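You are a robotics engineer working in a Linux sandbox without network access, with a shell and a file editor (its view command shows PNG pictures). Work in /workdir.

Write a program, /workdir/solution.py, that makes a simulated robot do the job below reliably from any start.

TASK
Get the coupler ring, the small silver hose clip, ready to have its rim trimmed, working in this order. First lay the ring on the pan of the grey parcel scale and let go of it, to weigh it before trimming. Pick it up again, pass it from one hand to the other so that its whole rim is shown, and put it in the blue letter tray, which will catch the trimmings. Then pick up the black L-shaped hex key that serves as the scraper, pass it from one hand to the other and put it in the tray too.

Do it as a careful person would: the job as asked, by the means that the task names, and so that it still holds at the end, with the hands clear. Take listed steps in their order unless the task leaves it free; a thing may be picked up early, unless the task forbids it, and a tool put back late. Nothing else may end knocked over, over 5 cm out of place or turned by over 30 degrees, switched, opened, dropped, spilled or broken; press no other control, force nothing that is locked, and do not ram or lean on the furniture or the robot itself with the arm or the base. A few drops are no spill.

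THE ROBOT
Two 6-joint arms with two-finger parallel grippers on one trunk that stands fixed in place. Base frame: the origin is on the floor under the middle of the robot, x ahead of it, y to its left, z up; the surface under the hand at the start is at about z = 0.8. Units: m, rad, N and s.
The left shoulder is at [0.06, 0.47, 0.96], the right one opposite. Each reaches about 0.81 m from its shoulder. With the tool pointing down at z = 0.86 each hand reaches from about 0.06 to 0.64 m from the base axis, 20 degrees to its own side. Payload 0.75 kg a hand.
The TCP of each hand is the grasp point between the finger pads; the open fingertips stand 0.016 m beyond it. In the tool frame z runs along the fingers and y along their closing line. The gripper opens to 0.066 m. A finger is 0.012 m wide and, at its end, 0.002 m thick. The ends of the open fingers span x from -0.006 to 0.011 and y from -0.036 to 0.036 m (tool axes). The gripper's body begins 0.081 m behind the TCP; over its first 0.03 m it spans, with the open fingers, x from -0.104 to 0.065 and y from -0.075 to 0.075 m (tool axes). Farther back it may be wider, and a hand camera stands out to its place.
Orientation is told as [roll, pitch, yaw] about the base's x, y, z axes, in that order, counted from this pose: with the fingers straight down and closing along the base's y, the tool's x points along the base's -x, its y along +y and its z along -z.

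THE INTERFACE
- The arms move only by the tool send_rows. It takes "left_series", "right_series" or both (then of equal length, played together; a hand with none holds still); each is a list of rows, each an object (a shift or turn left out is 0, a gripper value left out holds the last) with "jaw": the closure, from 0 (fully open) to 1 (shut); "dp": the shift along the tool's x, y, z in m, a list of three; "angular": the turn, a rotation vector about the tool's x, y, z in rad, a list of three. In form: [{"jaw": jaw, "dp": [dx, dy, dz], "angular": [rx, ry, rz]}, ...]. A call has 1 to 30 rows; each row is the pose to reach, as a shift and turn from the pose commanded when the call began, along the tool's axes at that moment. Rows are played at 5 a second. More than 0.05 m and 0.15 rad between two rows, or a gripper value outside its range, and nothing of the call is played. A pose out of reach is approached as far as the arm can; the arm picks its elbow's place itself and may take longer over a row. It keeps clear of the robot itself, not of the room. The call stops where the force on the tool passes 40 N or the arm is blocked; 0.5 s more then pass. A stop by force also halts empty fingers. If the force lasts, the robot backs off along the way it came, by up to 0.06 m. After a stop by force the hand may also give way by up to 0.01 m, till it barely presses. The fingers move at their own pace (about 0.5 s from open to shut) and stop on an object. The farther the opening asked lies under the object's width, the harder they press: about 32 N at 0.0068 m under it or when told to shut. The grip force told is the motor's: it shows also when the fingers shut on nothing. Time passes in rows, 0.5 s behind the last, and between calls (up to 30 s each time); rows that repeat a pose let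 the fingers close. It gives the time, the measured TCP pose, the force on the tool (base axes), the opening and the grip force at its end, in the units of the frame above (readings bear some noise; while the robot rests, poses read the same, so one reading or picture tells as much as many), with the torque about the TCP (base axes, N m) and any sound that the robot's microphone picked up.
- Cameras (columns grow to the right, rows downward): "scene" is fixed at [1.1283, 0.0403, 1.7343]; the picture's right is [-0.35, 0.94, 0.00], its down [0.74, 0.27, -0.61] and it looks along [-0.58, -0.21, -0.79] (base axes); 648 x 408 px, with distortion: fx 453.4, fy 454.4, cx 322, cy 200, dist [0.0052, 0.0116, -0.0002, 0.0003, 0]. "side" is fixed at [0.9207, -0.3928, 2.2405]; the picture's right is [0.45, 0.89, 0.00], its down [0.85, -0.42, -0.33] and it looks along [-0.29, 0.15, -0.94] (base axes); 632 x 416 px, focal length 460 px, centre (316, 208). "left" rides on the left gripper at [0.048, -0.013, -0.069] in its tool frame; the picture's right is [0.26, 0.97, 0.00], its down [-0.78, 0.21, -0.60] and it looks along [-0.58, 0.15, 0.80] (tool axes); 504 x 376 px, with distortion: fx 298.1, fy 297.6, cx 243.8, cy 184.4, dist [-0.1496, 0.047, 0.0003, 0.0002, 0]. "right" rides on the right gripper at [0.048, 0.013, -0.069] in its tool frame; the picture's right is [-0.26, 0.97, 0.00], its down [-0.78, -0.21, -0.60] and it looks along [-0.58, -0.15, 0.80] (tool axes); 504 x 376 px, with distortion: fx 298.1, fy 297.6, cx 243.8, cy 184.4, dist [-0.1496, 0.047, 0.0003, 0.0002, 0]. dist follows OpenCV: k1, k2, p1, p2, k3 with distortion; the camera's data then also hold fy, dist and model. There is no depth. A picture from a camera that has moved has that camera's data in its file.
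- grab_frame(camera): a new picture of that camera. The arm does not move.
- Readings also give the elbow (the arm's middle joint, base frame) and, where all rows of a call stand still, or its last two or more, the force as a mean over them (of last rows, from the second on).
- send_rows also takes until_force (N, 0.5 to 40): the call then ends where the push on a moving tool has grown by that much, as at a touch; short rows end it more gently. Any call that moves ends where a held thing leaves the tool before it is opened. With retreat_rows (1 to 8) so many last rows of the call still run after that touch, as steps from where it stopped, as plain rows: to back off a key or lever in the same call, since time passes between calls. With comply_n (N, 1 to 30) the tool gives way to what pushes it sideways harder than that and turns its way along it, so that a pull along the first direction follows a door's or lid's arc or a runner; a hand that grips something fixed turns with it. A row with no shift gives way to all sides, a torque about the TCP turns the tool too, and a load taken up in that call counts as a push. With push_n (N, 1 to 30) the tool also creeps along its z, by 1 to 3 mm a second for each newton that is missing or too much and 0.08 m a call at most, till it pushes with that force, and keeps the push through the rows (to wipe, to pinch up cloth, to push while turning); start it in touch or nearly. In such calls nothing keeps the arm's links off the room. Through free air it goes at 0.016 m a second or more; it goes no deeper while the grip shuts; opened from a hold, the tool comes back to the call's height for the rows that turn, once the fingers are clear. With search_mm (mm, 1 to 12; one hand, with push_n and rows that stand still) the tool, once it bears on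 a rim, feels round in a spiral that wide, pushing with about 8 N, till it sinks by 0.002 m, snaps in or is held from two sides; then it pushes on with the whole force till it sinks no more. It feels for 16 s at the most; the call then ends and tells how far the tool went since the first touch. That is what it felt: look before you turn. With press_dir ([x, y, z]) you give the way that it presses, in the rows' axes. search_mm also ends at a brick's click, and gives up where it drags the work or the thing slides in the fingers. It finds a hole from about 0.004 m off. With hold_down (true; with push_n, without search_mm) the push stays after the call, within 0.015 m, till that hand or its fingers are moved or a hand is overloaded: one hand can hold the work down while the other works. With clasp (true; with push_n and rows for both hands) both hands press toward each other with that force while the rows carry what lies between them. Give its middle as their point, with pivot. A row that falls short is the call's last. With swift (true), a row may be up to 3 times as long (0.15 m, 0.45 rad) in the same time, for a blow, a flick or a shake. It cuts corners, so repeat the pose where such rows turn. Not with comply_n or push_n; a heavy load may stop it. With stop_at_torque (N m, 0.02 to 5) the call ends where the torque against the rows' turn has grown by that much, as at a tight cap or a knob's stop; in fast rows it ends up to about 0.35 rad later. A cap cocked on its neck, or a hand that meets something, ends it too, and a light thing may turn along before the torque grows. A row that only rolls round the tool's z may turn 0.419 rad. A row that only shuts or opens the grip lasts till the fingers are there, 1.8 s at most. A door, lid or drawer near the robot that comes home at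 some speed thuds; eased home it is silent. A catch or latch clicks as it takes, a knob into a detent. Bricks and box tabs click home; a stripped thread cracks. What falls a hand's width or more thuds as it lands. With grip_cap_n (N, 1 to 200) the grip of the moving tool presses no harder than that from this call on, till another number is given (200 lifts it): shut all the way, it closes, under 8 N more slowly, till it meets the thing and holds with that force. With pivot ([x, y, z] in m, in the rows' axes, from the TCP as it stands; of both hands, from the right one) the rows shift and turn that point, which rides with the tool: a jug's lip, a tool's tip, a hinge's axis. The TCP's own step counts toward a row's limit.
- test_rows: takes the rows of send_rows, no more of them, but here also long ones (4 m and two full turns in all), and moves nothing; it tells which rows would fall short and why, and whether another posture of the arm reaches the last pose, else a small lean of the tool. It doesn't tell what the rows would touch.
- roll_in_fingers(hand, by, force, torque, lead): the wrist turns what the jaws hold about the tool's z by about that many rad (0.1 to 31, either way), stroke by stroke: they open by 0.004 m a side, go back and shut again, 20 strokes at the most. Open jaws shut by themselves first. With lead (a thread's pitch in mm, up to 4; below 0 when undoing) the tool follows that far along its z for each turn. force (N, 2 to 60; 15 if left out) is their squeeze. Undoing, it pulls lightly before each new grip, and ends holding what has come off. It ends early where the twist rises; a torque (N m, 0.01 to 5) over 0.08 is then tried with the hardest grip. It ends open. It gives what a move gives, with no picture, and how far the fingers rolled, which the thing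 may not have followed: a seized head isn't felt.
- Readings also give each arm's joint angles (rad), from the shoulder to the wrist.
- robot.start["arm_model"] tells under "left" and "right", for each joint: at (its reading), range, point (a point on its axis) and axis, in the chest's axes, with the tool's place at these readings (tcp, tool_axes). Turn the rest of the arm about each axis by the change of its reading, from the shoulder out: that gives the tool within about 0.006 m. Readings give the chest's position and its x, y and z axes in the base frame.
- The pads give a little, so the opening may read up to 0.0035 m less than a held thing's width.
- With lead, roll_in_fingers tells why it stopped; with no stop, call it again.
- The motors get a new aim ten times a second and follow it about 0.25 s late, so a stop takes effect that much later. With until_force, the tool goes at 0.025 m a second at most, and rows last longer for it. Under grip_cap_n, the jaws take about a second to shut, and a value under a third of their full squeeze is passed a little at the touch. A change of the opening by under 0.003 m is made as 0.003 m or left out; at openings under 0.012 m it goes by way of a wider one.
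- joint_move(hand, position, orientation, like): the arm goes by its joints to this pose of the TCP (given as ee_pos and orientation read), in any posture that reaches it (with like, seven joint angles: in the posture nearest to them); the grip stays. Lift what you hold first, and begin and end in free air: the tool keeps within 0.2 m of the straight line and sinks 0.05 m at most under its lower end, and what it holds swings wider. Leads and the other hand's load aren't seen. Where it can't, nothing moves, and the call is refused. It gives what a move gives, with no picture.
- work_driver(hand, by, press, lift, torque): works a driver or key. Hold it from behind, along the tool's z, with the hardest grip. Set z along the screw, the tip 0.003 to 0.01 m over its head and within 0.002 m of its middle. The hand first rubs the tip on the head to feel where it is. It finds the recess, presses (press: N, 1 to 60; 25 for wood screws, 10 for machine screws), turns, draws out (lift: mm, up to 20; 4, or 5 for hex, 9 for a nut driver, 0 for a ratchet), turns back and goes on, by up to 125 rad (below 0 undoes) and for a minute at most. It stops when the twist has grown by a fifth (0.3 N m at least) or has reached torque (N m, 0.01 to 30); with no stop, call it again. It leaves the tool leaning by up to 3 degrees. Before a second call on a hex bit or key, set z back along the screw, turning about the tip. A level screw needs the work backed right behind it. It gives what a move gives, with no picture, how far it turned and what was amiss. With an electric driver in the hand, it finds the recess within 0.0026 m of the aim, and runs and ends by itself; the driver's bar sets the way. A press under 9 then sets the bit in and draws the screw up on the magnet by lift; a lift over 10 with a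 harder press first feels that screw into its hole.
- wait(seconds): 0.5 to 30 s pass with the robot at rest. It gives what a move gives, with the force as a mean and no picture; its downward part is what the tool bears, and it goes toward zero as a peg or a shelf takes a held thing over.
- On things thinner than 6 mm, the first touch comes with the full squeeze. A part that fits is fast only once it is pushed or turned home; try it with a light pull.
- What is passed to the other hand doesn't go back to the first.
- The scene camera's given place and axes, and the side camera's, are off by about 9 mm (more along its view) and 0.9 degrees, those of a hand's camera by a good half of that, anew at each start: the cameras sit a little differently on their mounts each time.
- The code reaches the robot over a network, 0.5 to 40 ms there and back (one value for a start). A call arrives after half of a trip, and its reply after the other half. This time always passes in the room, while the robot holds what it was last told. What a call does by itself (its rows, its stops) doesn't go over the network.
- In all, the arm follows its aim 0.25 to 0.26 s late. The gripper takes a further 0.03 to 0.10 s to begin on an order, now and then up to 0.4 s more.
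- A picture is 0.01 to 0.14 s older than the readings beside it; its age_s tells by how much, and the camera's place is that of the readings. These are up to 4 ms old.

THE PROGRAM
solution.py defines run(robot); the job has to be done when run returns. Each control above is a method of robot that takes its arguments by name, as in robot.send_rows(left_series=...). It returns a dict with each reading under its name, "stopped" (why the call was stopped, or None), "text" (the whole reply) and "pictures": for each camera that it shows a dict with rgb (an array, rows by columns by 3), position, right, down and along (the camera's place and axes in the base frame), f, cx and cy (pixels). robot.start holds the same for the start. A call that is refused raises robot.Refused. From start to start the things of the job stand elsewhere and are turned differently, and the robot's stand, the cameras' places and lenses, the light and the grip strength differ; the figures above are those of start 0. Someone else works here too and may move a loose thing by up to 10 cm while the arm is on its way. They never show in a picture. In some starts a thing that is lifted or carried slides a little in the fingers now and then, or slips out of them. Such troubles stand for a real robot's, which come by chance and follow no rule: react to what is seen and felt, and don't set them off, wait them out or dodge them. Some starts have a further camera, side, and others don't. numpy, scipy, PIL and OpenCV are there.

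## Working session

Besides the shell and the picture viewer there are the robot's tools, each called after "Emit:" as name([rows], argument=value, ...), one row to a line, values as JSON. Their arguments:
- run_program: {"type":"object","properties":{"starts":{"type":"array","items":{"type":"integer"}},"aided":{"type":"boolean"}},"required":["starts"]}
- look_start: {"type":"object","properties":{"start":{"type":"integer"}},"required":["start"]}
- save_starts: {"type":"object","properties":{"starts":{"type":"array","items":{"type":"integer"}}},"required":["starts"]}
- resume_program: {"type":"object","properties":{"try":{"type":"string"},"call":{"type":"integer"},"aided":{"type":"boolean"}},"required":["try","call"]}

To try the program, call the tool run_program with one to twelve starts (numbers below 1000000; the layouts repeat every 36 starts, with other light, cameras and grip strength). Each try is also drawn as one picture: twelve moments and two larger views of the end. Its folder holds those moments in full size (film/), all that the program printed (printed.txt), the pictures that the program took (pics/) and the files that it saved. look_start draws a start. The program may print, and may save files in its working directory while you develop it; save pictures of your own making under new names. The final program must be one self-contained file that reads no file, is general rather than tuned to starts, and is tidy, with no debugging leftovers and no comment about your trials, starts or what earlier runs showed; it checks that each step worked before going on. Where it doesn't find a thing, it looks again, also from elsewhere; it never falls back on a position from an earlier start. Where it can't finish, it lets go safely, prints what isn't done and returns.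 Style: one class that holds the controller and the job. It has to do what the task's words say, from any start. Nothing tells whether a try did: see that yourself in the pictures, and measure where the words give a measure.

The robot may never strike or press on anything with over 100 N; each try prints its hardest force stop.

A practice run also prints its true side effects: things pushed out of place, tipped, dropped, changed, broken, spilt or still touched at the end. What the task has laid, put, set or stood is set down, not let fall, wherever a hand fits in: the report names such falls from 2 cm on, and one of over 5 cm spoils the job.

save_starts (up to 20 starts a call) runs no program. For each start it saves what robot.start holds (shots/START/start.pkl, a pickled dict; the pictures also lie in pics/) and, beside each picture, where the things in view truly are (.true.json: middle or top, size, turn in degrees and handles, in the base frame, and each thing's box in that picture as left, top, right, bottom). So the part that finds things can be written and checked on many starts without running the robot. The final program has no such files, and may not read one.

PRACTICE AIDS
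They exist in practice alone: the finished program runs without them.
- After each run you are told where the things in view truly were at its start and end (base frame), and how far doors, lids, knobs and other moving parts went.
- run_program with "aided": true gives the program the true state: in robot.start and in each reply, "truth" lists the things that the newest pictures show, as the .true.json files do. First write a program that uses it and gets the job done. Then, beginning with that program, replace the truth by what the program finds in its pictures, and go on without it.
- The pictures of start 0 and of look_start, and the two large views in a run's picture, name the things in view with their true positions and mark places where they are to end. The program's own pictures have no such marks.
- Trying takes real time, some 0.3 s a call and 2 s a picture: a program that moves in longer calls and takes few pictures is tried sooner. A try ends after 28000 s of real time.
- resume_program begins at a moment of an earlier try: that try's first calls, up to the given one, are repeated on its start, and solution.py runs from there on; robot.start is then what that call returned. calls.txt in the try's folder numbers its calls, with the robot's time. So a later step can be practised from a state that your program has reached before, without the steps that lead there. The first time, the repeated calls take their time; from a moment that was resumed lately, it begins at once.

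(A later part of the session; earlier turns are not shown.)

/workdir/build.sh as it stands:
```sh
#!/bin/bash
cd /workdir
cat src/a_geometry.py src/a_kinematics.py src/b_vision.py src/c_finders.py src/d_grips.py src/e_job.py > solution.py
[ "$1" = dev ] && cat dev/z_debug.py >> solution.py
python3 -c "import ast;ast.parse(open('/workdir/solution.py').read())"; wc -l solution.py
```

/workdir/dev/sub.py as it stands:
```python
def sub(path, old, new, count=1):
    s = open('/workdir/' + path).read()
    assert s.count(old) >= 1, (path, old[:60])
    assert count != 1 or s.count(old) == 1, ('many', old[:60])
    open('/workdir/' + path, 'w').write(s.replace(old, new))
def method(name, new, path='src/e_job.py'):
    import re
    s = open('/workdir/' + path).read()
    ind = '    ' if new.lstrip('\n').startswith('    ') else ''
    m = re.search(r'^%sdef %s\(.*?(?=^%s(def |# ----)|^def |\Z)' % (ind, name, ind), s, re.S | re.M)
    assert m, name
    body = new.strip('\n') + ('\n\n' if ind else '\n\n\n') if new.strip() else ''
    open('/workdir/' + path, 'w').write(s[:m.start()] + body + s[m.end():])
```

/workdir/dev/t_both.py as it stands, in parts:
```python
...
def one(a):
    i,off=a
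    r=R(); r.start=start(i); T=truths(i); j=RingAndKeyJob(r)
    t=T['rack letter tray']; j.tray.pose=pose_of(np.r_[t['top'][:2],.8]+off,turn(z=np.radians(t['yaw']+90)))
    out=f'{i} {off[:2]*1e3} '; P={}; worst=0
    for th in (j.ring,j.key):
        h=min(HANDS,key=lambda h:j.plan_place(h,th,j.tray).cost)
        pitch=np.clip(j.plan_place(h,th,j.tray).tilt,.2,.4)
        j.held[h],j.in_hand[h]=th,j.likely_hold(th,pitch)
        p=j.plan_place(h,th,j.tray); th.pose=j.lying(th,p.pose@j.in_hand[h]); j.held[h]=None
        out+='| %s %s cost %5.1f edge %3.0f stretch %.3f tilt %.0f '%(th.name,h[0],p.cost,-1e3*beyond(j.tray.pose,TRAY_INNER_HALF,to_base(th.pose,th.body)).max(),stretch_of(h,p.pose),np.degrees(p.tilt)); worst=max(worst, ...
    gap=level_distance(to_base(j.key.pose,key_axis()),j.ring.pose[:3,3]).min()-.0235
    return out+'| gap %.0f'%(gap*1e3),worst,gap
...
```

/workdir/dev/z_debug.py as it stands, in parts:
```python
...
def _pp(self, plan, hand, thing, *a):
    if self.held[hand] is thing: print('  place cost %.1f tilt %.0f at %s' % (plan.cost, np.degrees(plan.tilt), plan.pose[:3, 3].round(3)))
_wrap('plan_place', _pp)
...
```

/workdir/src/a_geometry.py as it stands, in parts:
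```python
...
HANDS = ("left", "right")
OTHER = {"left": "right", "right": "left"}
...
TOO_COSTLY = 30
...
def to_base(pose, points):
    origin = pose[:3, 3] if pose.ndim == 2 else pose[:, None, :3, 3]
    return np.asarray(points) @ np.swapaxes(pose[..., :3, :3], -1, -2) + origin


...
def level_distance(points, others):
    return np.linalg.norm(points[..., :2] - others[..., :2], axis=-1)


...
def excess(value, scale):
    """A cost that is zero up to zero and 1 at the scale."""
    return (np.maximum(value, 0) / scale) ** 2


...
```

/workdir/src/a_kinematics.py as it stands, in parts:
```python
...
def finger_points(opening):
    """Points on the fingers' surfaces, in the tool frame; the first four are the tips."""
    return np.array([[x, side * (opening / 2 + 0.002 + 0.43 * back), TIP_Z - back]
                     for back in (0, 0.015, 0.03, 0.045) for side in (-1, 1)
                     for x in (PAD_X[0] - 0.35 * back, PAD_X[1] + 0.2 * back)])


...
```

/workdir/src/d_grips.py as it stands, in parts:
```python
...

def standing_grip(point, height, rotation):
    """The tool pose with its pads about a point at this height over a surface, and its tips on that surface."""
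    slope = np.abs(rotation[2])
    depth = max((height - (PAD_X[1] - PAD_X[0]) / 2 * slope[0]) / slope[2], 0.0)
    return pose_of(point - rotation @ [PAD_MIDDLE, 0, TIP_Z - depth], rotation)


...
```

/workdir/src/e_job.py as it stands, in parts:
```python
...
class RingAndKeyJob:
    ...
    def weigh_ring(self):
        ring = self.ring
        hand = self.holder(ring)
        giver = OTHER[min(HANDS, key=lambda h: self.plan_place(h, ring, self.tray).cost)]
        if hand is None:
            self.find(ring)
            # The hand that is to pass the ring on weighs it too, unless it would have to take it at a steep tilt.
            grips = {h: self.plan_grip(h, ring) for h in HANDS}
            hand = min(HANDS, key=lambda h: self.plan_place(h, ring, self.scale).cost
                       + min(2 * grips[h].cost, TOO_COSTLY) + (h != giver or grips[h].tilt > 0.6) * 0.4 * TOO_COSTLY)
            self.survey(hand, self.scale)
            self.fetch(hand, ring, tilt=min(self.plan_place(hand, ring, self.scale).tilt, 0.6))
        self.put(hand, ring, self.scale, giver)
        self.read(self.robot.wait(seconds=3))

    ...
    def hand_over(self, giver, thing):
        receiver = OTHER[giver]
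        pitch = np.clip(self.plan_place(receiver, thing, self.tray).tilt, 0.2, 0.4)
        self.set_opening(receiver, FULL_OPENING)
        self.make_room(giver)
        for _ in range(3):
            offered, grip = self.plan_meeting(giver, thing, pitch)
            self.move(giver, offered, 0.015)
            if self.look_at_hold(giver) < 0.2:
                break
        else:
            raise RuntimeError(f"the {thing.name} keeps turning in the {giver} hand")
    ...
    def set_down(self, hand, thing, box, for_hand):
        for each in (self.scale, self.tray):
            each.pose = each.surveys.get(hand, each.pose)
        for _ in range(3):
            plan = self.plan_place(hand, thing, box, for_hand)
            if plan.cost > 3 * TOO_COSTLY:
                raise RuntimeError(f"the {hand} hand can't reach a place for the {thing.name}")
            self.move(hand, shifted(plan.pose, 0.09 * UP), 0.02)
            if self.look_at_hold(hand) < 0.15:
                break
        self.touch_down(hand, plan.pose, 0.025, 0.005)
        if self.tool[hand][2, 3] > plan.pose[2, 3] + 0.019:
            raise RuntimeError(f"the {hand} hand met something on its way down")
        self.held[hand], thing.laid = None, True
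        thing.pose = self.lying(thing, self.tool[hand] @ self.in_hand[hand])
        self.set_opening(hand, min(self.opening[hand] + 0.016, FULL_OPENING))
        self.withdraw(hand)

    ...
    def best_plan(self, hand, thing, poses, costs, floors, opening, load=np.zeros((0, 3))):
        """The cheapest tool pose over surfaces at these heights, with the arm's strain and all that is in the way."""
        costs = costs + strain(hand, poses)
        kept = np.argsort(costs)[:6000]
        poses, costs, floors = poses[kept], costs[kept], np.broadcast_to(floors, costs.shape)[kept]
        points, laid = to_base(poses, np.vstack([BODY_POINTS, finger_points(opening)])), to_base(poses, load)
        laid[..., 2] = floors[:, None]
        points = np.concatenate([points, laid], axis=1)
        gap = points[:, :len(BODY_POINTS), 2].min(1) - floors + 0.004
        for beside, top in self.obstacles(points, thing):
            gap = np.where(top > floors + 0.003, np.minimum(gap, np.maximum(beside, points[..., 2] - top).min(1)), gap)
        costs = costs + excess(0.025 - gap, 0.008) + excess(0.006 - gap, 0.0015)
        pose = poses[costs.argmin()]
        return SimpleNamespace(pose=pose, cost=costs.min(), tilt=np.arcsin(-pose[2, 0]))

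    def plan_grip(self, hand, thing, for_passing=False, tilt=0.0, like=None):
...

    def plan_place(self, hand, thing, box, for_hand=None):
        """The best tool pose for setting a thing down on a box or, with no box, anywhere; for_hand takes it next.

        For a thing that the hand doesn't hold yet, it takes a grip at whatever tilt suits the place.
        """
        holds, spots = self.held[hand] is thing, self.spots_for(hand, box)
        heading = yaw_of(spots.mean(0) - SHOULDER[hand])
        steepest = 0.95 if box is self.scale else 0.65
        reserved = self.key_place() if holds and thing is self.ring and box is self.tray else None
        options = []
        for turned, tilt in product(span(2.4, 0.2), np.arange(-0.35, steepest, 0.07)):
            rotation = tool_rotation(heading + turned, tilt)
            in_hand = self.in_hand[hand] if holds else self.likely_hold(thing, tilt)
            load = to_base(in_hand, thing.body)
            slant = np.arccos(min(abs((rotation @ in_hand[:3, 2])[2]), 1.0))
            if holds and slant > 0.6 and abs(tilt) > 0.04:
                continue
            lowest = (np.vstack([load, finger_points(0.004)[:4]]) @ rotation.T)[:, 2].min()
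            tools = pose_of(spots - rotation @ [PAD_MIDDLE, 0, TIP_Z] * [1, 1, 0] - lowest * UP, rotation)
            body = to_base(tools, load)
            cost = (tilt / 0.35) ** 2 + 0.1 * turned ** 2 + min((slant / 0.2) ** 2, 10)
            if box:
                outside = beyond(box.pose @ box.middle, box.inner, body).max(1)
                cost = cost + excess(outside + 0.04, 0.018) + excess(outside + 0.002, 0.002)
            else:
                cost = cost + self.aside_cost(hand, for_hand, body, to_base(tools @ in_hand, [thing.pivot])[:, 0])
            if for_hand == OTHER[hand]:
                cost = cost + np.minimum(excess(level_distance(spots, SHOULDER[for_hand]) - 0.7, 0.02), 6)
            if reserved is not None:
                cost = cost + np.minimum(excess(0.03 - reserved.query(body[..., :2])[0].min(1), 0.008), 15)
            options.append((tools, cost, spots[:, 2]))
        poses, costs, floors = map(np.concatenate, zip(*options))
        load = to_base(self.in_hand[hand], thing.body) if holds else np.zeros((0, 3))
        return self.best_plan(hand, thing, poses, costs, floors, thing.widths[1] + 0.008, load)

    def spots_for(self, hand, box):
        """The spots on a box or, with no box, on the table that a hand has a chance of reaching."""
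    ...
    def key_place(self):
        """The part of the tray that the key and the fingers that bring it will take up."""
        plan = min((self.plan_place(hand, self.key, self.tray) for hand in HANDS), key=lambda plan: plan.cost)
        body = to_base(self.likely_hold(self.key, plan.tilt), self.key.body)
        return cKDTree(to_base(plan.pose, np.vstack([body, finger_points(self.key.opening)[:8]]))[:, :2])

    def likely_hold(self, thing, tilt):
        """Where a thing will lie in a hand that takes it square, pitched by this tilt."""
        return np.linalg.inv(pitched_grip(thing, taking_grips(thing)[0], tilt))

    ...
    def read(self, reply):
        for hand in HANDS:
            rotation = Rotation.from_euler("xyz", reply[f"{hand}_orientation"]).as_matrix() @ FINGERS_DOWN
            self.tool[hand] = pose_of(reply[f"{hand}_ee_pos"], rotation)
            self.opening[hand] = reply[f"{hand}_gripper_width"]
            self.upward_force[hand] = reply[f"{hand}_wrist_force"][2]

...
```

```bash
cd /workdir; python3 - <<'EOF'
exec(open('/workdir/dev/sub.py').read())
sub('src/e_job.py','''        costs = costs + excess(0.025 - gap, 0.008) + excess(0.006 - gap, 0.0015)
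        pose = poses[costs.argmin()]
        return SimpleNamespace(pose=pose, cost=costs.min(), tilt=np.arcsin(-pose[2, 0]))
''','''        costs = costs + gap_cost(gap)
        order = np.argsort(costs)
        poses, costs = poses[order], costs[order]
        return SimpleNamespace(pose=poses[0], cost=costs[0], tilt=np.arcsin(-poses[0, 2, 0]), poses=poses, costs=costs)
''')
sub('src/d_grips.py','''def standing_grip(''','''def gap_cost(gap):
    return excess(0.025 - gap, 0.008) + excess(0.006 - gap, 0.0015)


def standing_grip(''')
sub('src/e_job.py','''    def plan_place(self, hand, thing, box, for_hand=None):
        """The best tool pose for setting a thing down on a box or, with no box, anywhere; for_hand takes it next.

        For a thing that the hand doesn't hold yet, it takes a grip at whatever tilt suits the place.
        """
        holds, spots = self.held[hand] is thing, self.spots_for(hand, box)
''','''    def plan_place(self, hand, thing, box, hold=None, for_hand=None):
        """The best tool pose for setting a thing down on a box or, with no box, anywhere; for_hand takes it next.

        hold is the thing's pose in the hand; without it, the grip is taken at whatever tilt suits the place.
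        """
        holds, spots = hold is not None, self.spots_for(hand, box)
''')
sub('src/e_job.py','''        reserved = self.key_place() if holds and thing is self.ring and box is self.tray else None
''','''        crowding = self.crowding(spots) if holds and thing is self.ring and box is self.tray else 0.0
''')
sub('src/e_job.py','''            in_hand = self.in_hand[hand] if holds else self.likely_hold(thing, tilt)
''','''            in_hand = hold if holds else self.likely_hold(thing, tilt)
''')
sub('src/e_job.py','''            cost = (tilt / 0.35) ** 2 + 0.1 * turned ** 2 + min((slant / 0.2) ** 2, 10)
''','''            cost = crowding + (tilt / 0.35) ** 2 + 0.1 * turned ** 2 + min((slant / 0.2) ** 2, 10)
''')
sub('src/e_job.py','''            if reserved is not None:
                cost = cost + np.minimum(excess(0.03 - reserved.query(body[..., :2])[0].min(1), 0.008), 15)
''','')
sub('src/e_job.py','''        load = to_base(self.in_hand[hand], thing.body) if holds else np.zeros((0, 3))
''','''        load = to_base(hold, thing.body) if holds else np.zeros((0, 3))
''')
sub('src/e_job.py','''            plan = self.plan_place(hand, thing, box, for_hand)
''','''            plan = self.plan_place(hand, thing, box, self.in_hand[hand], for_hand)
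''')
sub('src/e_job.py','''        pitch = np.clip(self.plan_place(receiver, thing, self.tray).tilt, 0.2, 0.4)
''','''        pitch = self.taking_pitch(receiver, thing)
''')
method('key_place','''
    def crowding(self, spots):
        """What the ring, laid at each of these spots of the tray, would add to the cost of laying the key there."""
        hand = self.tray_hand(self.key)
        hold = self.likely_hold(self.key, self.taking_pitch(hand, self.key))
        plan = self.plan_place(hand, self.key, self.tray, hold)
        points = to_base(plan.poses[:2000], np.vstack([to_base(hold, self.key.body), finger_points(0.017)[:8]]))
        gaps = np.array([level_distance(points, spot).min(1) for spot in spots]) - self.ring.girth - 0.008
        return np.minimum((plan.costs[:2000] + gap_cost(gaps)).min(1) - plan.cost, TOO_COSTLY)

    def tray_hand(self, thing):
        return min(HANDS, key=lambda hand: self.plan_place(hand, thing, self.tray).cost)

    def taking_pitch(self, hand, thing):
        """The pitch at which a hand takes a thing over, so as to lay it flat in the tray."""
        return np.clip(self.plan_place(hand, thing, self.tray).tilt, 0.2, 0.4)
''')
sub('src/e_job.py','''        giver = OTHER[min(HANDS, key=lambda h: self.plan_place(h, ring, self.tray).cost)]
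''','''        giver = OTHER[self.tray_hand(ring)]
''')
sub('dev/t_both.py','''        j.held[h],j.in_hand[h]=th,j.likely_hold(th,pitch)
        p=j.plan_place(h,th,j.tray);''','''        j.held[h],j.in_hand[h]=th,j.likely_hold(th,pitch)
        p=j.plan_place(h,th,j.tray,j.in_hand[h]);''')
sub('dev/z_debug.py','''    if self.held[hand] is thing: print''','''    if self.held[hand] is thing and len(a) > 1: print''')
EOF
grep -n "plan_place" src/e_job.py; grep -n "def finger_points" -A10 src/*.py; time OMP_NUM_THREADS=1 timeout 560 python3 dev/t_both.py
```

```text
63:            hand = min(HANDS, key=lambda h: self.plan_place(h, ring, self.scale).cost
66:            self.fetch(hand, ring, tilt=min(self.plan_place(hand, ring, self.scale).tilt, 0.6))
79:                receiver = min(HANDS, key=lambda h: 2 * self.plan_place(h, thing, self.tray).cost
241:            plan = self.plan_place(hand, thing, box, self.in_hand[hand], for_hand)
337:    def plan_place(self, hand, thing, box, hold=None, for_hand=None):
394:        plan = self.plan_place(hand, self.key, self.tray, hold)
400:        return min(HANDS, key=lambda hand: self.plan_place(hand, thing, self.tray).cost)
404:        return np.clip(self.plan_place(hand, thing, self.tray).tilt, 0.2, 0.4)
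src/a_kinematics.py:89:def finger_points(opening):
src/a_kinematics.py-90-    """Points on the fingers' surfaces, in the tool frame; the first four are the tips."""
src/a_kinematics.py-91-    return np.array([[x, side * (opening / 2 + 0.002 + 0.43 * back), TIP_Z - back]
src/a_kinematics.py-92-                     for back in (0, 0.015, 0.03, 0.045) for side in (-1, 1)
src/a_kinematics.py-93-                     for x in (PAD_X[0] - 0.35 * back, PAD_X[1] + 0.2 * back)])
src/a_kinematics.py-94-
src/a_kinematics.py-95-
src/a_kinematics.py-96-BODY_POINTS = np.vstack([grid([-0.03, 0.03], span(0.075, 0.015), [-0.081]),
src/a_kinematics.py-97-                         grid([-0.104, -0.085, -0.065, 0.048, 0.065], [-0.022, 0, 0.022], [-0.081]),
src/a_kinematics.py-98-                         grid([-0.104, 0.065], [-0.022, 0.022], [-0.111]),
src/a_kinematics.py-99-                         grid([0.04, 0.056], [-0.02, 0, 0.02], [-0.062])])
0 [0. 0.] | ring r cost   6.1 edge  17 stretch 0.590 tilt 24 | key r cost  12.2 edge   6 stretch 0.598 tilt 16 | gap 43
2 [0. 0.] | ring r cost  10.0 edge  14 stretch 0.599 tilt 24 | key r cost   8.5 edge  36 stretch 0.593 tilt 24 | gap 24
3 [0. 0.] | ring r cost   6.4 edge  17 stretch 0.577 tilt 24 | key r cost   9.6 edge  22 stretch 0.597 tilt -16 | gap 36
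4 [0. 0.] | ring r cost   6.7 edge  17 stretch 0.572 tilt 24 | key r cost  12.0 edge   6 stretch 0.593 tilt 16 | gap 37
5 [0. 0.] | ring r cost  11.6 edge  13 stretch 0.579 tilt 24 | key r cost   4.0 edge  28 stretch 0.592 tilt 12 | gap 29
6 [0. 0.] | ring l cost   7.0 edge  17 stretch 0.592 tilt 24 | key l cost   9.4 edge  24 stretch 0.597 tilt -16 | gap 38
8 [0. 0.] | ring r cost   5.9 edge  17 stretch 0.581 tilt 24 | key r cost  14.2 edge  39 stretch 0.568 tilt 36 | gap 108
9 [0. 0.] | ring r cost   8.9 edge  17 stretch 0.590 tilt 12 | key r cost   3.0 edge  33 stretch 0.591 tilt 12 | gap 34
12 [0. 0.] | ring r cost   8.7 edge  18 stretch 0.593 tilt 12 | key r cost   4.4 edge  15 stretch 0.590 tilt 12 | gap 51
17 [0. 0.] | ring r cost   5.9 edge  17 stretch 0.569 tilt 24 | key r cost  16.6 edge   4 stretch 0.548 tilt 36 | gap 79
18 [0. 0.] | ring r cost  11.8 edge  14 stretch 0.596 tilt 24 | key r cost  10.3 edge  10 stretch 0.599 tilt 12 | gap 9
22 [0. 0.] | ring r cost   6.1 edge  18 stretch 0.583 tilt 12 | key r cost   4.6 edge  41 stretch 0.586 tilt 20 | gap 25
23 [0. 0.] | ring l cost  15.6 edge   5 stretch 0.595 tilt 20 | key l cost   5.1 edge  30 stretch 0.594 tilt 16 | gap 27
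26 [0. 0.] | ring l cost   6.6 edge  17 stretch 0.571 tilt 24 | key l cost   8.7 edge  29 stretch 0.597 tilt 20 | gap 63
29 [0. 0.] | ring l cost   7.0 edge  14 stretch 0.596 tilt 12 | key l cost   8.1 edge  38 stretch 0.594 tilt 24 | gap 41
30 [0. 0.] | ring r cost   6.0 edge  18 stretch 0.592 tilt 12 | key r cost   7.8 edge  41 stretch 0.592 tilt 24 | gap 43
31 [0. 0.] | ring r cost   7.3 edge  15 stretch 0.594 tilt 8 | key r cost   3.8 edge  27 stretch 0.593 tilt 12 | gap 45
33 [0. 0.] | ring r cost   8.4 edge  14 stretch 0.584 tilt 24 | key r cost   7.4 edge  27 stretch 0.598 tilt 16 | gap 41
34 [0. 0.] | ring r cost   6.6 edge  15 stretch 0.589 tilt 12 | key r cost   3.2 edge  27 stretch 0.591 tilt 12 | gap 49
real	3m7.434s
user	5m52.092s
sys	0m4.951s
```

```bash
cd /workdir; ./build.sh dev && python3 dev/names.py && python3 dev/mock.py 3 | tail -4 && python3 dev/mock.py 23 1 | tail -4
```

```text
1764 solution.py
undefined set()
no such attr set() unused methods set()
unused set()
long lines 12
3 calls 193 ['ring laid by left on 0.818', 'ring passed', 'ring laid by right on 0.804', 'key passed', 'key laid by right on 0.804']
49 Trouble in weighing the ring: the ring slipped out of the left hand
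23 calls 252 ['ring fell by left on 0.800', 'ring laid by left on 0.818', 'ring passed', 'ring laid by left on 0.804', 'key laid by left on 0.818', 'key passed', 'key laid by left on 0.804']
```

Emit:
run_program(starts=[686,689,693,696,702,707,826,743,722,738,717,706], aided=true)

```text
start 686: the program ran to its end; ended at 313 s after 199 calls; force stops 5, the hardest at 40 N; side effects: none; picture: runs/037_start686/film.png
truly, at the start (base frame, m): hose clip middle [0.297, 0.11, 0.806], turned -118.0 degrees; parcel scale pan top [0.343, -0.254, 0.818], turned -90.0 degrees; rack letter tray top [0.748, -0.145, 0.804], turned -22.0 degrees; hex key middle [0.327, -0.105, 0.802], turned -28.0 degrees; parcel scale middle [0.325, -0.254, 0.809], turned -90.0 degrees; parcel scale tare button middle [0.239, -0.309, 0.819], slid to -0.0 (shut 0.0, open 0.002)
truly, at the end (base frame, m): hose clip middle [0.667, -0.241, 0.809], turned -53.0 degrees; parcel scale pan top [0.343, -0.254, 0.818], turned -90.0 degrees; rack letter tray top [0.748, -0.143, 0.804], turned -23.0 degrees; hex key middle [0.651, -0.197, 0.806], turned 71.0 degrees; parcel scale tare button middle [0.239, -0.309, 0.819], slid to -0.0 (shut 0.0, open 0.002); parcel scale middle [0.325, -0.254, 0.809], turned -90.0 degrees
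truly, parts that move: parcel scale tare button slides from 0 (shut) to 2 (open) mm: -0 at the start, -0 to -0 on the way, -0 at the end; station stop button slides from 0 (shut) to 4 (open) mm: -0 at the start, -0 to -0 on the way, -0 at the end; station start button slides from 0 (shut) to 4 (open) mm: -0 at the start, -0 to -0 on the way, -0 at the end; station emergency stop slides from 0 (shut) to 7 (open) mm: 0 at the start, 0 to 0 on the way, 0 at the end; direction switch turns from 0 (shut) to 90 (open) degrees: 0 at the start, 0 to 0 on the way, 0 at the end; main switch turns from 0 (shut) to 90 (open) degrees: 90 at the start, 90 to 90 on the way, 90 at the end

start 689: the program ran to its end; ended at 340 s after 200 calls; force stops 1, the hardest at 40 N; side effects: none; picture: runs/037_start689/film.png
truly, at the start (base frame, m): hose clip middle [0.223, 0.108, 0.806], turned -174.0 degrees; parcel scale pan top [0.343, -0.162, 0.818], turned -90.0 degrees; rack letter tray top [0.634, -0.011, 0.804], turned 168.0 degrees; hex key middle [0.334, 0.071, 0.802], turned 157.0 degrees; parcel scale middle [0.325, -0.162, 0.809], turned -90.0 degrees; parcel scale tare button middle [0.239, -0.217, 0.819], slid to -0.0 (shut 0.0, open 0.002); letter tray middle [0.634, -0.011, 0.832], turned 168.0 degrees
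truly, at the end (base frame, m): hose clip middle [0.577, -0.113, 0.809], turned -3.0 degrees; parcel scale pan top [0.343, -0.162, 0.818], turned -90.0 degrees; rack letter tray top [0.635, -0.005, 0.804], turned 168.0 degrees; hex key middle [0.622, 0.118, 0.806], turned -12.0 degrees; parcel scale tare button middle [0.239, -0.217, 0.819], slid to -0.0 (shut 0.0, open 0.002); parcel scale middle [0.325, -0.162, 0.809], turned -90.0 degrees
truly, parts that move: parcel scale tare button slides from 0 (shut) to 2 (open) mm: -0 at the start, -0 to -0 on the way, -0 at the end; station emergency stop slides from 0 (shut) to 7 (open) mm: 0 at the start, 0 to 0 on the way, 0 at the end; station stop button slides from 0 (shut) to 4 (open) mm: -0 at the start, -0 to -0 on the way, -0 at the end
125 Trouble in passing the key and putting it in the tray: the key is no longer where it was

start 693: the program ran to its end; ended at 287 s after 177 calls; force stops 1, the hardest at 40 N; side effects: none; picture: runs/037_start693/film.png
truly, at the start (base frame, m): hose clip middle [0.39, 0.119, 0.806], turned -152.0 degrees; parcel scale pan top [0.358, -0.17, 0.818], turned -90.0 degrees; rack letter tray top [0.682, -0.113, 0.804], turned -5.0 degrees; hex key middle [0.29, 0.129, 0.802], turned -153.0 degrees; parcel scale middle [0.34, -0.17, 0.809], turned -90.0 degrees; parcel scale tare button middle [0.254, -0.225, 0.819], slid to -0.0 (shut 0.0, open 0.002); letter tray middle [0.682, -0.113, 0.832], turned -5.0 degrees
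truly, at the end (base frame, m): hose clip middle [0.607, -0.157, 0.809], turned -50.0 degrees; parcel scale pan top [0.358, -0.17, 0.818], turned -90.0 degrees; rack letter tray top [0.686, -0.11, 0.804], turned -5.0 degrees; hex key middle [0.63, -0.237, 0.806], turned 1.0 degrees; parcel scale tare button middle [0.254, -0.225, 0.819], slid to -0.0 (shut 0.0, open 0.002); parcel scale middle [0.34, -0.17, 0.809], turned -90.0 degrees
truly, parts that move: parcel scale tare button slides from 0 (shut) to 2 (open) mm: -0 at the start, -0 to -0 on the way, -0 at the end

start 696: the program ran to its end; ended at 345 s after 204 calls; force stops 0; side effects: none; picture: runs/037_start696/film.png
truly, at the start (base frame, m): hose clip middle [0.439, 0.102, 0.806], turned -30.0 degrees; parcel scale pan top [0.343, -0.246, 0.818], turned -90.0 degrees; rack letter tray top [0.705, -0.165, 0.804], turned -6.0 degrees; hex key middle [0.259, -0.061, 0.802], turned -105.0 degrees; parcel scale middle [0.325, -0.246, 0.809], turned -90.0 degrees; parcel scale tare button middle [0.239, -0.301, 0.819], slid to -0.0 (shut 0.0, open 0.002)
truly, at the end (base frame, m): hose clip middle [0.63, -0.212, 0.809], turned 4.0 degrees; parcel scale pan top [0.343, -0.246, 0.818], turned -90.0 degrees; rack letter tray top [0.708, -0.164, 0.804], turned -6.0 degrees; hex key middle [0.653, -0.302, 0.806], turned -1.0 degrees; parcel scale tare button middle [0.239, -0.301, 0.819], slid to -0.0 (shut 0.0, open 0.002); parcel scale middle [0.325, -0.246, 0.809], turned -90.0 degrees
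truly, parts that move: parcel scale tare button slides from 0 (shut) to 2 (open) mm: -0 at the start, -0 to -0 on the way, -0 at the end; station emergency stop slides from 0 (shut) to 7 (open) mm: 0 at the start, 0 to 0 on the way, 0 at the end; station stop button slides from 0 (shut) to 4 (open) mm: -0 at the start, -0 to -0 on the way, -0 at the end; station start button slides from 0 (shut) to 4 (open) mm: -0 at the start, -0 to -0 on the way, -0 at the end; direction switch turns from 0 (shut) to 90 (open) degrees: 0 at the start, 0 to 0 on the way, 0 at the end
77 Trouble in passing the ring and putting it in the tray: the ring is no longer where it was

start 702: the program ran to its end; ended at 296 s after 178 calls; force stops 0; side effects: none; picture: runs/037_start702/film.png
truly, at the start (base frame, m): hose clip middle [0.251, -0.049, 0.806], turned 13.0 degrees; parcel scale pan top [0.343, -0.256, 0.818], turned -90.0 degrees; rack letter tray top [0.731, -0.099, 0.804], turned -23.0 degrees; hex key middle [0.302, 0.069, 0.802], turned -154.0 degrees; parcel scale middle [0.325, -0.256, 0.809], turned -90.0 degrees; parcel scale tare button middle [0.239, -0.311, 0.819], slid to -0.0 (shut 0.0, open 0.002)
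truly, at the end (base frame, m): hose clip middle [0.655, -0.191, 0.809], turned 5.0 degrees; parcel scale pan top [0.343, -0.256, 0.818], turned -90.0 degrees; rack letter tray top [0.733, -0.099, 0.804], turned -23.0 degrees; hex key middle [0.641, -0.144, 0.806], turned 75.0 degrees; parcel scale tare button middle [0.239, -0.311, 0.819], slid to -0.0 (shut 0.0, open 0.002); parcel scale middle [0.325, -0.256, 0.809], turned -90.0 degrees
truly, parts that move: parcel scale tare button slides from 0 (shut) to 2 (open) mm: -0 at the start, -0 to -0 on the way, -0 at the end; station start button slides from 0 (shut) to 4 (open) mm: -0 at the start, -0 to -0 on the way, -0 at the end; station stop button slides from 0 (shut) to 4 (open) mm: -0 at the start, -0 to -0 on the way, -0 at the end; station emergency stop slides from 0 (shut) to 7 (open) mm: 0 at the start, 0 to 0 on the way, 0 at the end; direction switch turns from 0 (shut) to 90 (open) degrees: 0 at the start, 0 to 0 on the way, 0 at the end; main switch turns from 0 (shut) to 90 (open) degrees: 90 at the start, 90 to 90 on the way, 90 at the end

start 707: the program ran to its end; ended at 362 s after 226 calls; force stops 0; side effects: none; picture: runs/037_start707/film.png
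truly, at the start (base frame, m): hose clip middle [0.296, 0.239, 0.806], turned 132.0 degrees; parcel scale pan top [0.393, -0.012, 0.818], turned -90.0 degrees; rack letter tray top [0.712, 0.11, 0.804], turned -158.0 degrees; hex key middle [0.447, 0.151, 0.802], turned -157.0 degrees; parcel scale tare button middle [0.289, -0.067, 0.819], slid to -0.0 (shut 0.0, open 0.002); parcel scale middle [0.375, -0.012, 0.809], turned -90.0 degrees
truly, at the end (base frame, m): hose clip middle [0.614, 0.156, 0.809], turned 63.0 degrees; parcel scale pan top [0.393, -0.012, 0.818], turned -90.0 degrees; rack letter tray top [0.719, 0.102, 0.804], turned -158.0 degrees; hex key middle [0.632, 0.188, 0.806], turned 7.0 degrees; parcel scale tare button middle [0.289, -0.066, 0.819], slid to -0.0 (shut 0.0, open 0.002)
truly, parts that move: parcel scale tare button slides from 0 (shut) to 2 (open) mm: -0 at the start, -0 to -0 on the way, -0 at the end; direction switch turns from 0 (shut) to 90 (open) degrees: 0 at the start, 0 to 0 on the way, 0 at the end; station start button slides from 0 (shut) to 4 (open) mm: -0 at the start, -0 to -0 on the way, -0 at the end
128 Trouble in passing the key and putting it in the tray: the key is no longer where it was

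start 826: the program ran to its end; ended at 330 s after 207 calls; force stops 0; side effects: none; picture: runs/037_start826/film.png
truly, at the start (base frame, m): hose clip middle [0.332, 0.212, 0.806], turned -59.0 degrees; parcel scale pan top [0.343, -0.074, 0.818], turned -90.0 degrees; rack letter tray top [0.645, -0.03, 0.804], turned 150.0 degrees; hex key middle [0.309, 0.096, 0.802], turned 112.0 degrees; parcel scale tare button middle [0.239, -0.129, 0.819], slid to -0.0 (shut 0.0, open 0.002); parcel scale middle [0.325, -0.074, 0.809], turned -90.0 degrees; letter tray middle [0.645, -0.03, 0.832], turned 150.0 degrees
truly, at the end (base frame, m): hose clip middle [0.589, -0.145, 0.81], turned -1.0 degrees; parcel scale pan top [0.343, -0.074, 0.818], turned -90.0 degrees; rack letter tray top [0.647, -0.034, 0.804], turned 150.0 degrees; hex key middle [0.559, -0.083, 0.806], turned 62.0 degrees; parcel scale tare button middle [0.239, -0.129, 0.819], slid to -0.0 (shut 0.0, open 0.002); parcel scale middle [0.325, -0.074, 0.809], turned -90.0 degrees
truly, parts that move: parcel scale tare button slides from 0 (shut) to 2 (open) mm: -0 at the start, -0 to -0 on the way, -0 at the end; barcode scanner trigger turns from 0 (shut) to 12 (open) degrees: -0 at the start, -0 to -0 on the way, -0 at the end
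41 Trouble in weighing the ring: the ring slipped out of the left hand

start 743: the program ran to its end; ended at 331 s after 212 calls; force stops 0; side effects: none; picture: runs/037_start743/film.png
truly, at the start (base frame, m): hose clip middle [0.296, 0.239, 0.806], turned 132.0 degrees; parcel scale pan top [0.393, -0.012, 0.818], turned -90.0 degrees; rack letter tray top [0.712, 0.11, 0.804], turned -158.0 degrees; hex key middle [0.447, 0.151, 0.802], turned -157.0 degrees; parcel scale tare button middle [0.289, -0.067, 0.819], slid to -0.0 (shut 0.0, open 0.002); parcel scale middle [0.375, -0.012, 0.809], turned -90.0 degrees
truly, at the end (base frame, m): hose clip middle [0.627, 0.147, 0.809], turned -107.0 degrees; parcel scale pan top [0.393, -0.012, 0.818], turned -90.0 degrees; rack letter tray top [0.726, 0.096, 0.804], turned -157.0 degrees; hex key middle [0.646, 0.181, 0.806], turned 17.0 degrees; parcel scale tare button middle [0.289, -0.066, 0.819], slid to -0.0 (shut 0.0, open 0.002)
truly, parts that move: parcel scale tare button slides from 0 (shut) to 2 (open) mm: -0 at the start, -0 to -0 on the way, -0 at the end; direction switch turns from 0 (shut) to 90 (open) degrees: 0 at the start, 0 to 0 on the way, 0 at the end; main switch turns from 0 (shut) to 90 (open) degrees: 90 at the start, 90 to 90 on the way, 90 at the end

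start 722: the program ran to its end; ended at 304 s after 194 calls; force stops 5, the hardest at 40 N; side effects: none; picture: runs/037_start722/film.png
truly, at the start (base frame, m): hose clip middle [0.297, 0.11, 0.806], turned -118.0 degrees; parcel scale pan top [0.343, -0.254, 0.818], turned -90.0 degrees; rack letter tray top [0.748, -0.145, 0.804], turned -22.0 degrees; hex key middle [0.327, -0.105, 0.802], turned -28.0 degrees; parcel scale middle [0.325, -0.254, 0.809], turned -90.0 degrees; parcel scale tare button middle [0.239, -0.309, 0.819], slid to -0.0 (shut 0.0, open 0.002)
truly, at the end (base frame, m): hose clip middle [0.67, -0.242, 0.809], turned 70.0 degrees; parcel scale pan top [0.342, -0.254, 0.818], turned -90.0 degrees; rack letter tray top [0.749, -0.144, 0.804], turned -22.0 degrees; hex key middle [0.653, -0.198, 0.806], turned 70.0 degrees; parcel scale tare button middle [0.238, -0.31, 0.819], slid to -0.0 (shut 0.0, open 0.002); parcel scale middle [0.324, -0.254, 0.809], turned -90.0 degrees
truly, parts that move: parcel scale tare button slides from 0 (shut) to 2 (open) mm: -0 at the start, -0 to -0 on the way, -0 at the end; station stop button slides from 0 (shut) to 4 (open) mm: -0 at the start, -0 to -0 on the way, -0 at the end; station start button slides from 0 (shut) to 4 (open) mm: -0 at the start, -0 to -0 on the way, -0 at the end; station emergency stop slides from 0 (shut) to 7 (open) mm: 0 at the start, 0 to 0 on the way, 0 at the end; direction switch turns from 0 (shut) to 90 (open) degrees: 0 at the start, 0 to 0 on the way, 0 at the end; main switch turns from 0 (shut) to 90 (open) degrees: 90 at the start, 90 to 90 on the way, 90 at the end

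start 738: the program ran to its end; ended at 393 s after 259 calls; force stops 0; side effects: none; picture: runs/037_start738/film.png
truly, at the start (base frame, m): hose clip middle [0.251, -0.049, 0.806], turned 13.0 degrees; parcel scale pan top [0.343, -0.256, 0.818], turned -90.0 degrees; rack letter tray top [0.731, -0.099, 0.804], turned -23.0 degrees; hex key middle [0.302, 0.069, 0.802], turned -154.0 degrees; parcel scale middle [0.325, -0.256, 0.809], turned -90.0 degrees; parcel scale tare button middle [0.239, -0.311, 0.819], slid to -0.0 (shut 0.0, open 0.002)
truly, at the end (base frame, m): hose clip middle [0.653, -0.187, 0.809], turned 19.0 degrees; parcel scale pan top [0.343, -0.256, 0.818], turned -90.0 degrees; rack letter tray top [0.732, -0.099, 0.804], turned -23.0 degrees; hex key middle [0.631, -0.176, 0.806], turned -105.0 degrees; parcel scale tare button middle [0.239, -0.311, 0.819], slid to -0.0 (shut 0.0, open 0.002); parcel scale middle [0.325, -0.256, 0.809], turned -90.0 degrees
truly, parts that move: parcel scale tare button slides from 0 (shut) to 2 (open) mm: -0 at the start, -0 to -0 on the way, -0 at the end; direction switch turns from 0 (shut) to 90 (open) degrees: 0 at the start, 0 to 0 on the way, 0 at the end; main switch turns from 0 (shut) to 90 (open) degrees: 90 at the start, 90 to 90 on the way, 90 at the end; station start button slides from 0 (shut) to 4 (open) mm: -0 at the start, -0 to -0 on the way, -0 at the end; station stop button slides from 0 (shut) to 4 (open) mm: -0 at the start, -0 to -0 on the way, -0 at the end; station emergency stop slides from 0 (shut) to 7 (open) mm: 0 at the start, 0 to 0 on the way, 0 at the end
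140 Trouble in passing the key and putting it in the tray: the key slipped out of the left hand
196 Trouble in passing the key and putting it in the tray: the key slipped out of the left hand

start 717: the program ran to its end; ended at 307 s after 195 calls; force stops 0; side effects: none; picture: runs/037_start717/film.png
truly, at the start (base frame, m): hose clip middle [0.299, 0.187, 0.806], turned 0.0 degrees; parcel scale pan top [0.343, -0.189, 0.818], turned -90.0 degrees; rack letter tray top [0.725, -0.11, 0.804], turned 148.0 degrees; hex key middle [0.443, 0.044, 0.802], turned -146.0 degrees; parcel scale middle [0.325, -0.189, 0.809], turned -90.0 degrees; parcel scale tare button middle [0.239, -0.244, 0.819], slid to -0.0 (shut 0.0, open 0.002); letter tray middle [0.725, -0.11, 0.832], turned 148.0 degrees
truly, at the end (base frame, m): hose clip middle [0.652, -0.209, 0.809], turned 180.0 degrees; parcel scale pan top [0.343, -0.189, 0.818], turned -90.0 degrees; rack letter tray top [0.721, -0.113, 0.804], turned 148.0 degrees; hex key middle [0.609, -0.183, 0.806], turned 21.0 degrees; parcel scale tare button middle [0.239, -0.244, 0.819], slid to -0.0 (shut 0.0, open 0.002); parcel scale middle [0.325, -0.189, 0.809], turned -90.0 degrees
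truly, parts that move: parcel scale tare button slides from 0 (shut) to 2 (open) mm: -0 at the start, -0 to -0 on the way, -0 at the end; station emergency stop slides from 0 (shut) to 7 (open) mm: 0 at the start, 0 to 0 on the way, 0 at the end; station stop button slides from 0 (shut) to 4 (open) mm: -0 at the start, -0 to -0 on the way, -0 at the end

start 706: the program ran to its end; ended at 291 s after 179 calls; force stops 0; side effects: none; picture: runs/037_start706/film.png
truly, at the start (base frame, m): hose clip middle [0.296, 0.06, 0.806], turned -47.0 degrees; parcel scale pan top [0.343, -0.222, 0.818], turned -90.0 degrees; rack letter tray top [0.702, -0.183, 0.804], turned -138.0 degrees; hex key middle [0.399, -0.047, 0.802], turned -132.0 degrees; parcel scale middle [0.325, -0.222, 0.809], turned -90.0 degrees; parcel scale tare button middle [0.239, -0.277, 0.819], slid to -0.0 (shut 0.0, open 0.002)
truly, at the end (base frame, m): hose clip middle [0.618, -0.197, 0.809], turned 170.0 degrees; parcel scale pan top [0.343, -0.222, 0.818], turned -90.0 degrees; rack letter tray top [0.702, -0.184, 0.804], turned -138.0 degrees; hex key middle [0.616, -0.157, 0.806], turned 5.0 degrees; parcel scale tare button middle [0.239, -0.277, 0.819], slid to -0.0 (shut 0.0, open 0.002); parcel scale middle [0.325, -0.222, 0.809], turned -90.0 degrees
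truly, parts that move: parcel scale tare button slides from 0 (shut) to 2 (open) mm: -0 at the start, -0 to -0 on the way, -0 at the end; station emergency stop slides from 0 (shut) to 7 (open) mm: 0 at the start, 0 to 0 on the way, 0 at the end; station stop button slides from 0 (shut) to 4 (open) mm: -0 at the start, -0 to -0 on the way, -0 at the end; station start button slides from 0 (shut) to 4 (open) mm: -0 at the start, -0 to -0 on the way, -0 at the end; direction switch turns from 0 (shut) to 90 (open) degrees: 0 at the start, 0 to 0 on the way, 0 at the end; main switch turns from 0 (shut) to 90 (open) degrees: 90 at the start, 90 to 90 on the way, 90 at the end
```

```bash
cd /workdir; python3 dev/t_pan.py 037 x | cut -c1-110; python3 dev/t_tray.py 037 | cut -c1-140; for s in 738 826; do echo "== $s"; grep -B7 -A6 "slipped" runs/037_start$s/dbg.txt | cut -c1-165; done; echo == 686; grep -B1 '!!' runs/037_start686/dbg.txt | cut -c1-120
```

```text
037_start686 | l c 6.7 yaw -90 loc [-25.  37.] z 0.824 OK 
037_start689 | l c 1.6 yaw -90 loc [-1. 20.] z 0.824 OK 
037_start693 | l c 2.4 yaw -90 loc [-17.  20.] z 0.824 OK 
037_start696 | l c 8.1 yaw -90 loc [-45.  42.] z 0.824 OK 
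037_start702 | l c 9.4 yaw -90 loc [-29.  47.] z 0.824 OK 
037_start706 | l c 5.4 yaw -90 loc [-11.  33.] z 0.824 OK 
037_start707 | l c 0.3 yaw -90 loc [-5.  4.] z 0.824 OK 
037_start717 | l c 3.4 yaw -90 loc [ 3. 31.] z 0.824 OK 
037_start722 | l c 8.7 yaw -90 loc [-33.  40.] z 0.824 OK 
037_start738 | l c 8.9 yaw -90 loc [-25.  49.] z 0.824 OK 
037_start743 | l c 0.1 yaw -90 loc [-2. 12.] z 0.824 OK 
037_start826 | l c 0.4 yaw -90 loc [ 2. 20.] z 0.823 OK 
037_start686 | ring cost  9.3 drag   2 A [-5. -5.] B [-7. -6.] s0.90 | key cost  8.5 drag   1  total 2
037_start689 | ring cost 11.5 drag   3 A [-5. -9.] B [ 2. -9.] s0.91 | key cost 13.4 drag   4  total 6
037_start693 | ring cost  8.2 drag   3 A [ -9. -10.] B [-4. -5.] s0.82 | key cost  4.9 drag   2  total 5
037_start696 | ring cost  8.1 drag   3 A [-5. -0.] B [ 0. -7.] s0.90 | key cost  4.3 drag   0  total 3
037_start702 | ring cost 14.3 drag   0 A [-5. -9.] B [ 4. -9.] s0.88 | key cost 11.8 drag   2  total 2
037_start706 | ring cost  5.8 drag   1 A [-3.  5.] B [4. 7.] s0.87 | key cost  4.5 drag   1  total 1
037_start707 | ring cost 12.3 drag   2 A [ 1. -2.] B [10. -4.] s0.89 | key cost  6.6 drag   8  total 11
037_start717 | ring cost  9.0 drag   5 A [-1.  5.] B [4. 6.] s0.94 | key cost  8.2 drag   0  total 5
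037_start722 | ring cost 10.5 drag   0 A [ 5. -5.] B [ 7. -4.] s0.89 | key cost  8.7 drag   1  total 1
037_start738 | ring cost 14.9 drag   1 A [ -0. -16.] B [ 4. -9.] s0.89 | key cost 15.1 drag   0  total 1
037_start743 | ring cost 11.5 drag  10 A [-15.   7.] B [-4.  4.] s0.84 | key cost  8.9 drag  10  total 20
037_start826 | ring cost  6.6 drag   4 A [-6.  7.] B [3. 0.] s0.95 | key cost  3.6 drag   1  total 4
[[ 8.2159 11.019  15.8286 16.3419]
 [ 7.8069  9.3477  9.7786 10.3392]]
== 738
  [123] look_closer key sup 0.91 shown 1.00 moved [-3.2  2.3 -3.7] rot [ 0.  1. -1.] hturn -1
  [125] look_closer key sup 0.92 shown 1.00 moved [-2.  -1.9 -0.9] rot [ 0.  2. -0.] hturn -0
  [128] look_closer key sup 0.92 shown 1.00 moved [-0.8 -0.7 -0.2] rot [-0.  2. -0.] hturn -0
  [134] touched, off goal mm [-0.3 -0.6  1. ] tilt 0
  [135] grasp w 0.0044 in hand [20.5  0.  13.6]
[137] t218 hand_over left key
   !! call 138 send_rows stopped in row 20 (left hand): the held thing left the tool; the commanded pose is now the measured one |  []
Trouble in passing the key and putting it in the tray: the key slipped out of the left hand
[140] t227 recover 
[142] t230 find key
  [146] sight key q 0.92 sup 0.92 shown 1.00 at [ 0.389 -0.046  0.803] off [ 34. -32.   0.]
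[146] t237 survey right tray
    box now [ 0.733 -0.091]
[146] t237 pick_up left key
--
[180] t278 pick_up left key
  [182] look_closer key sup 0.91 shown 1.00 moved [-3.8 -2.6  1.4] rot [-2.  0.  0.] hturn 0
  [184] look_closer key sup 0.88 shown 1.00 moved [-2.4  1.8  1.9] rot [-2. -1.  1.] hturn 1
  [187] look_closer key sup 0.91 shown 0.68 moved [-1.6 -0.4  2.1] rot [-0. -1.  0.] hturn 0
  [192] touched, off goal mm [ 2.   1.2 -0.6] tilt 0
  [193] grasp w 0.0044 in hand [20.5  0.  13.9]
   !! call 194 send_rows stopped in row 10 (left hand): the held thing left the tool; the commanded pose is now the measured one |  []
Trouble in passing the key and putting it in the tray: the key slipped out of the left hand
[196] t298 recover 
[197] t299 find key
  [200] sight key q 0.92 sup 0.92 shown 1.00 at [0.314 0.058 0.794] off [-82.  30.  -8.]
[200] t302 survey right tray
    box now [ 0.733 -0.091]
[200] t302 pick_up left key
== 826
[22] t39 pick_up left ring
  [24] look_closer ring sup 0.61 shown 1.00 moved [-5.1 -7.1 -0.9] rot [-1.  0. -0.] hturn -0
  [26] look_closer ring sup 0.64 shown 1.00 moved [-2.2 -3.6  0. ] rot [-1.  0. -0.] hturn -0
  [28] look_closer ring sup 0.65 shown 1.00 moved [-1.6 -1.1  1.1] rot [-1. -0. -0.] hturn -0
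  [36] touched, off goal mm [ 1.6 -1.6  1. ] tilt 10
  [37] grasp w 0.0408 in hand [ 3.5  0.  11.4]
   !! call 39 send_rows stopped in row 4 (left hand): the held thing left the tool; the commanded pose is now the measured one |  []
Trouble in weighing the ring: the ring slipped out of the left hand
[41] t67 recover 
[43] t70 find ring
  [46] sight ring q 0.61 sup 0.67 shown 1.00 at [0.396 0.237 0.807] off [35. 21.  1.]
[46] t76 survey left scale
    box now [ 0.332 -0.066]
[46] t76 pick_up left ring
== 686
  [80] grasp w 0.0406 in hand [ 3.5 -0.  12.9]
   !! call 83 send_rows stopped in row 4 (left hand): the force on the tool passed its limit at 40 N (the readings are f
--
  [115] touched, off goal mm [-2.1 -0.4  2. ] tilt 24
   !! call 117 send_rows stopped in row 11 (right hand): the force on the tool passed its limit at 40 N (the readings ar
--
  [142] grasp w 0.0042 in hand [20.2 -0.  11.9]
   !! call 144 send_rows stopped in row 5 (left hand): the force on the tool passed its limit at 40 N (the readings are 
--
  [184] touched, off goal mm [-1.6  0.5  2.3] tilt 24
   !! call 186 send_rows stopped in row 14 (right hand): the force on the tool passed its limit at 40 N (the readings ar
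--
[191] t301 find ring
   !! call 192 send_rows stopped in row 3 (right hand): the force on the tool passed its limit at 40 N (the readings are
```

View /workdir/runs/037_start743/film.png

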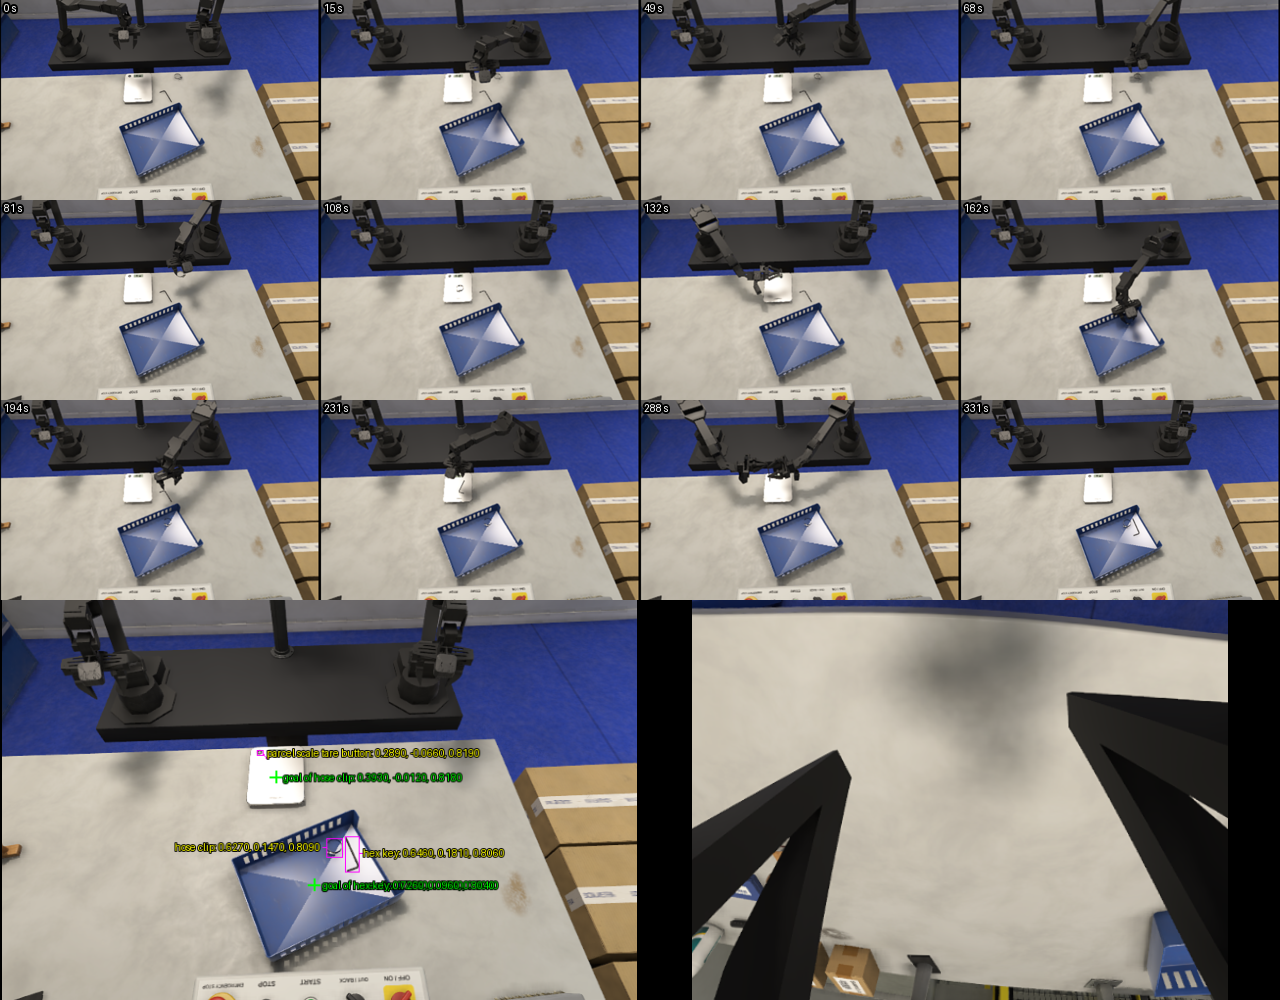

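```bash
cd /workdir; cp -r src /tmp/src_bak_037; ./build.sh && python3 dev/names.py; python3 -m pyflakes solution.py 2>/dev/null; grep -n "truth\|pickle\|open(\|imwrite\|SPY\|dbg" solution.py; awk 'length>120' solution.py | wc -l; grep -c "^class " solution.py; grep -n "print(" solution.py; grep -n "^ *#" solution.py | grep -v -- "----" | cut -c1-150; python3 -c "import ast;ast.parse(open('solution.py').read())"; cp solution.py /tmp/solution_038.py; md5sum solution.py
```

```text
1687 solution.py
undefined set()
no such attr set() unused methods set()
unused set()
long lines 0
0
1
869:            print("Done:", steps.pop(0)[0])
872:            print("Not done:", "; ".join(name for name, _ in steps))
882:                print(f"Trouble in {name}: {trouble}")
20:# The arms.
30:# How far an aim has to lead each joint to move it up (first row) and down against its friction.
35:# The things.
49:# Kinds of outline in a picture; sharp edges leave out soft shadows.
53:# The job.
61:# Level parts of the directions from which a spot is looked at.
162:# Joint angles: waist, upper arm's rise, elbow, forearm roll, wrist bend, hand roll.
357:# An outline is a set of points on a thing's edges and, for each, a second point just outside it
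358:# in the picture. It is given in the thing's own frame, for an eye at a place in that frame.
823:        # A key that points back at the giver would hang before that hand, black on black.
902:            # The hand that is to pass the ring on weighs it too, unless it would have to take it at a steep tilt.
994:            # Things are carried over the table and not along its edge.
1040:            # How the key is pitched in the fingers shows only from aside.
1065:        # A small miss tells how differently the hand reads places down there, not that the thing has moved.
1617:            # In an arm that is nearly straight, the joints' friction alone reads as a great force.
e00feb24ae35d558d56ee58cde74b83d  solution.py
```

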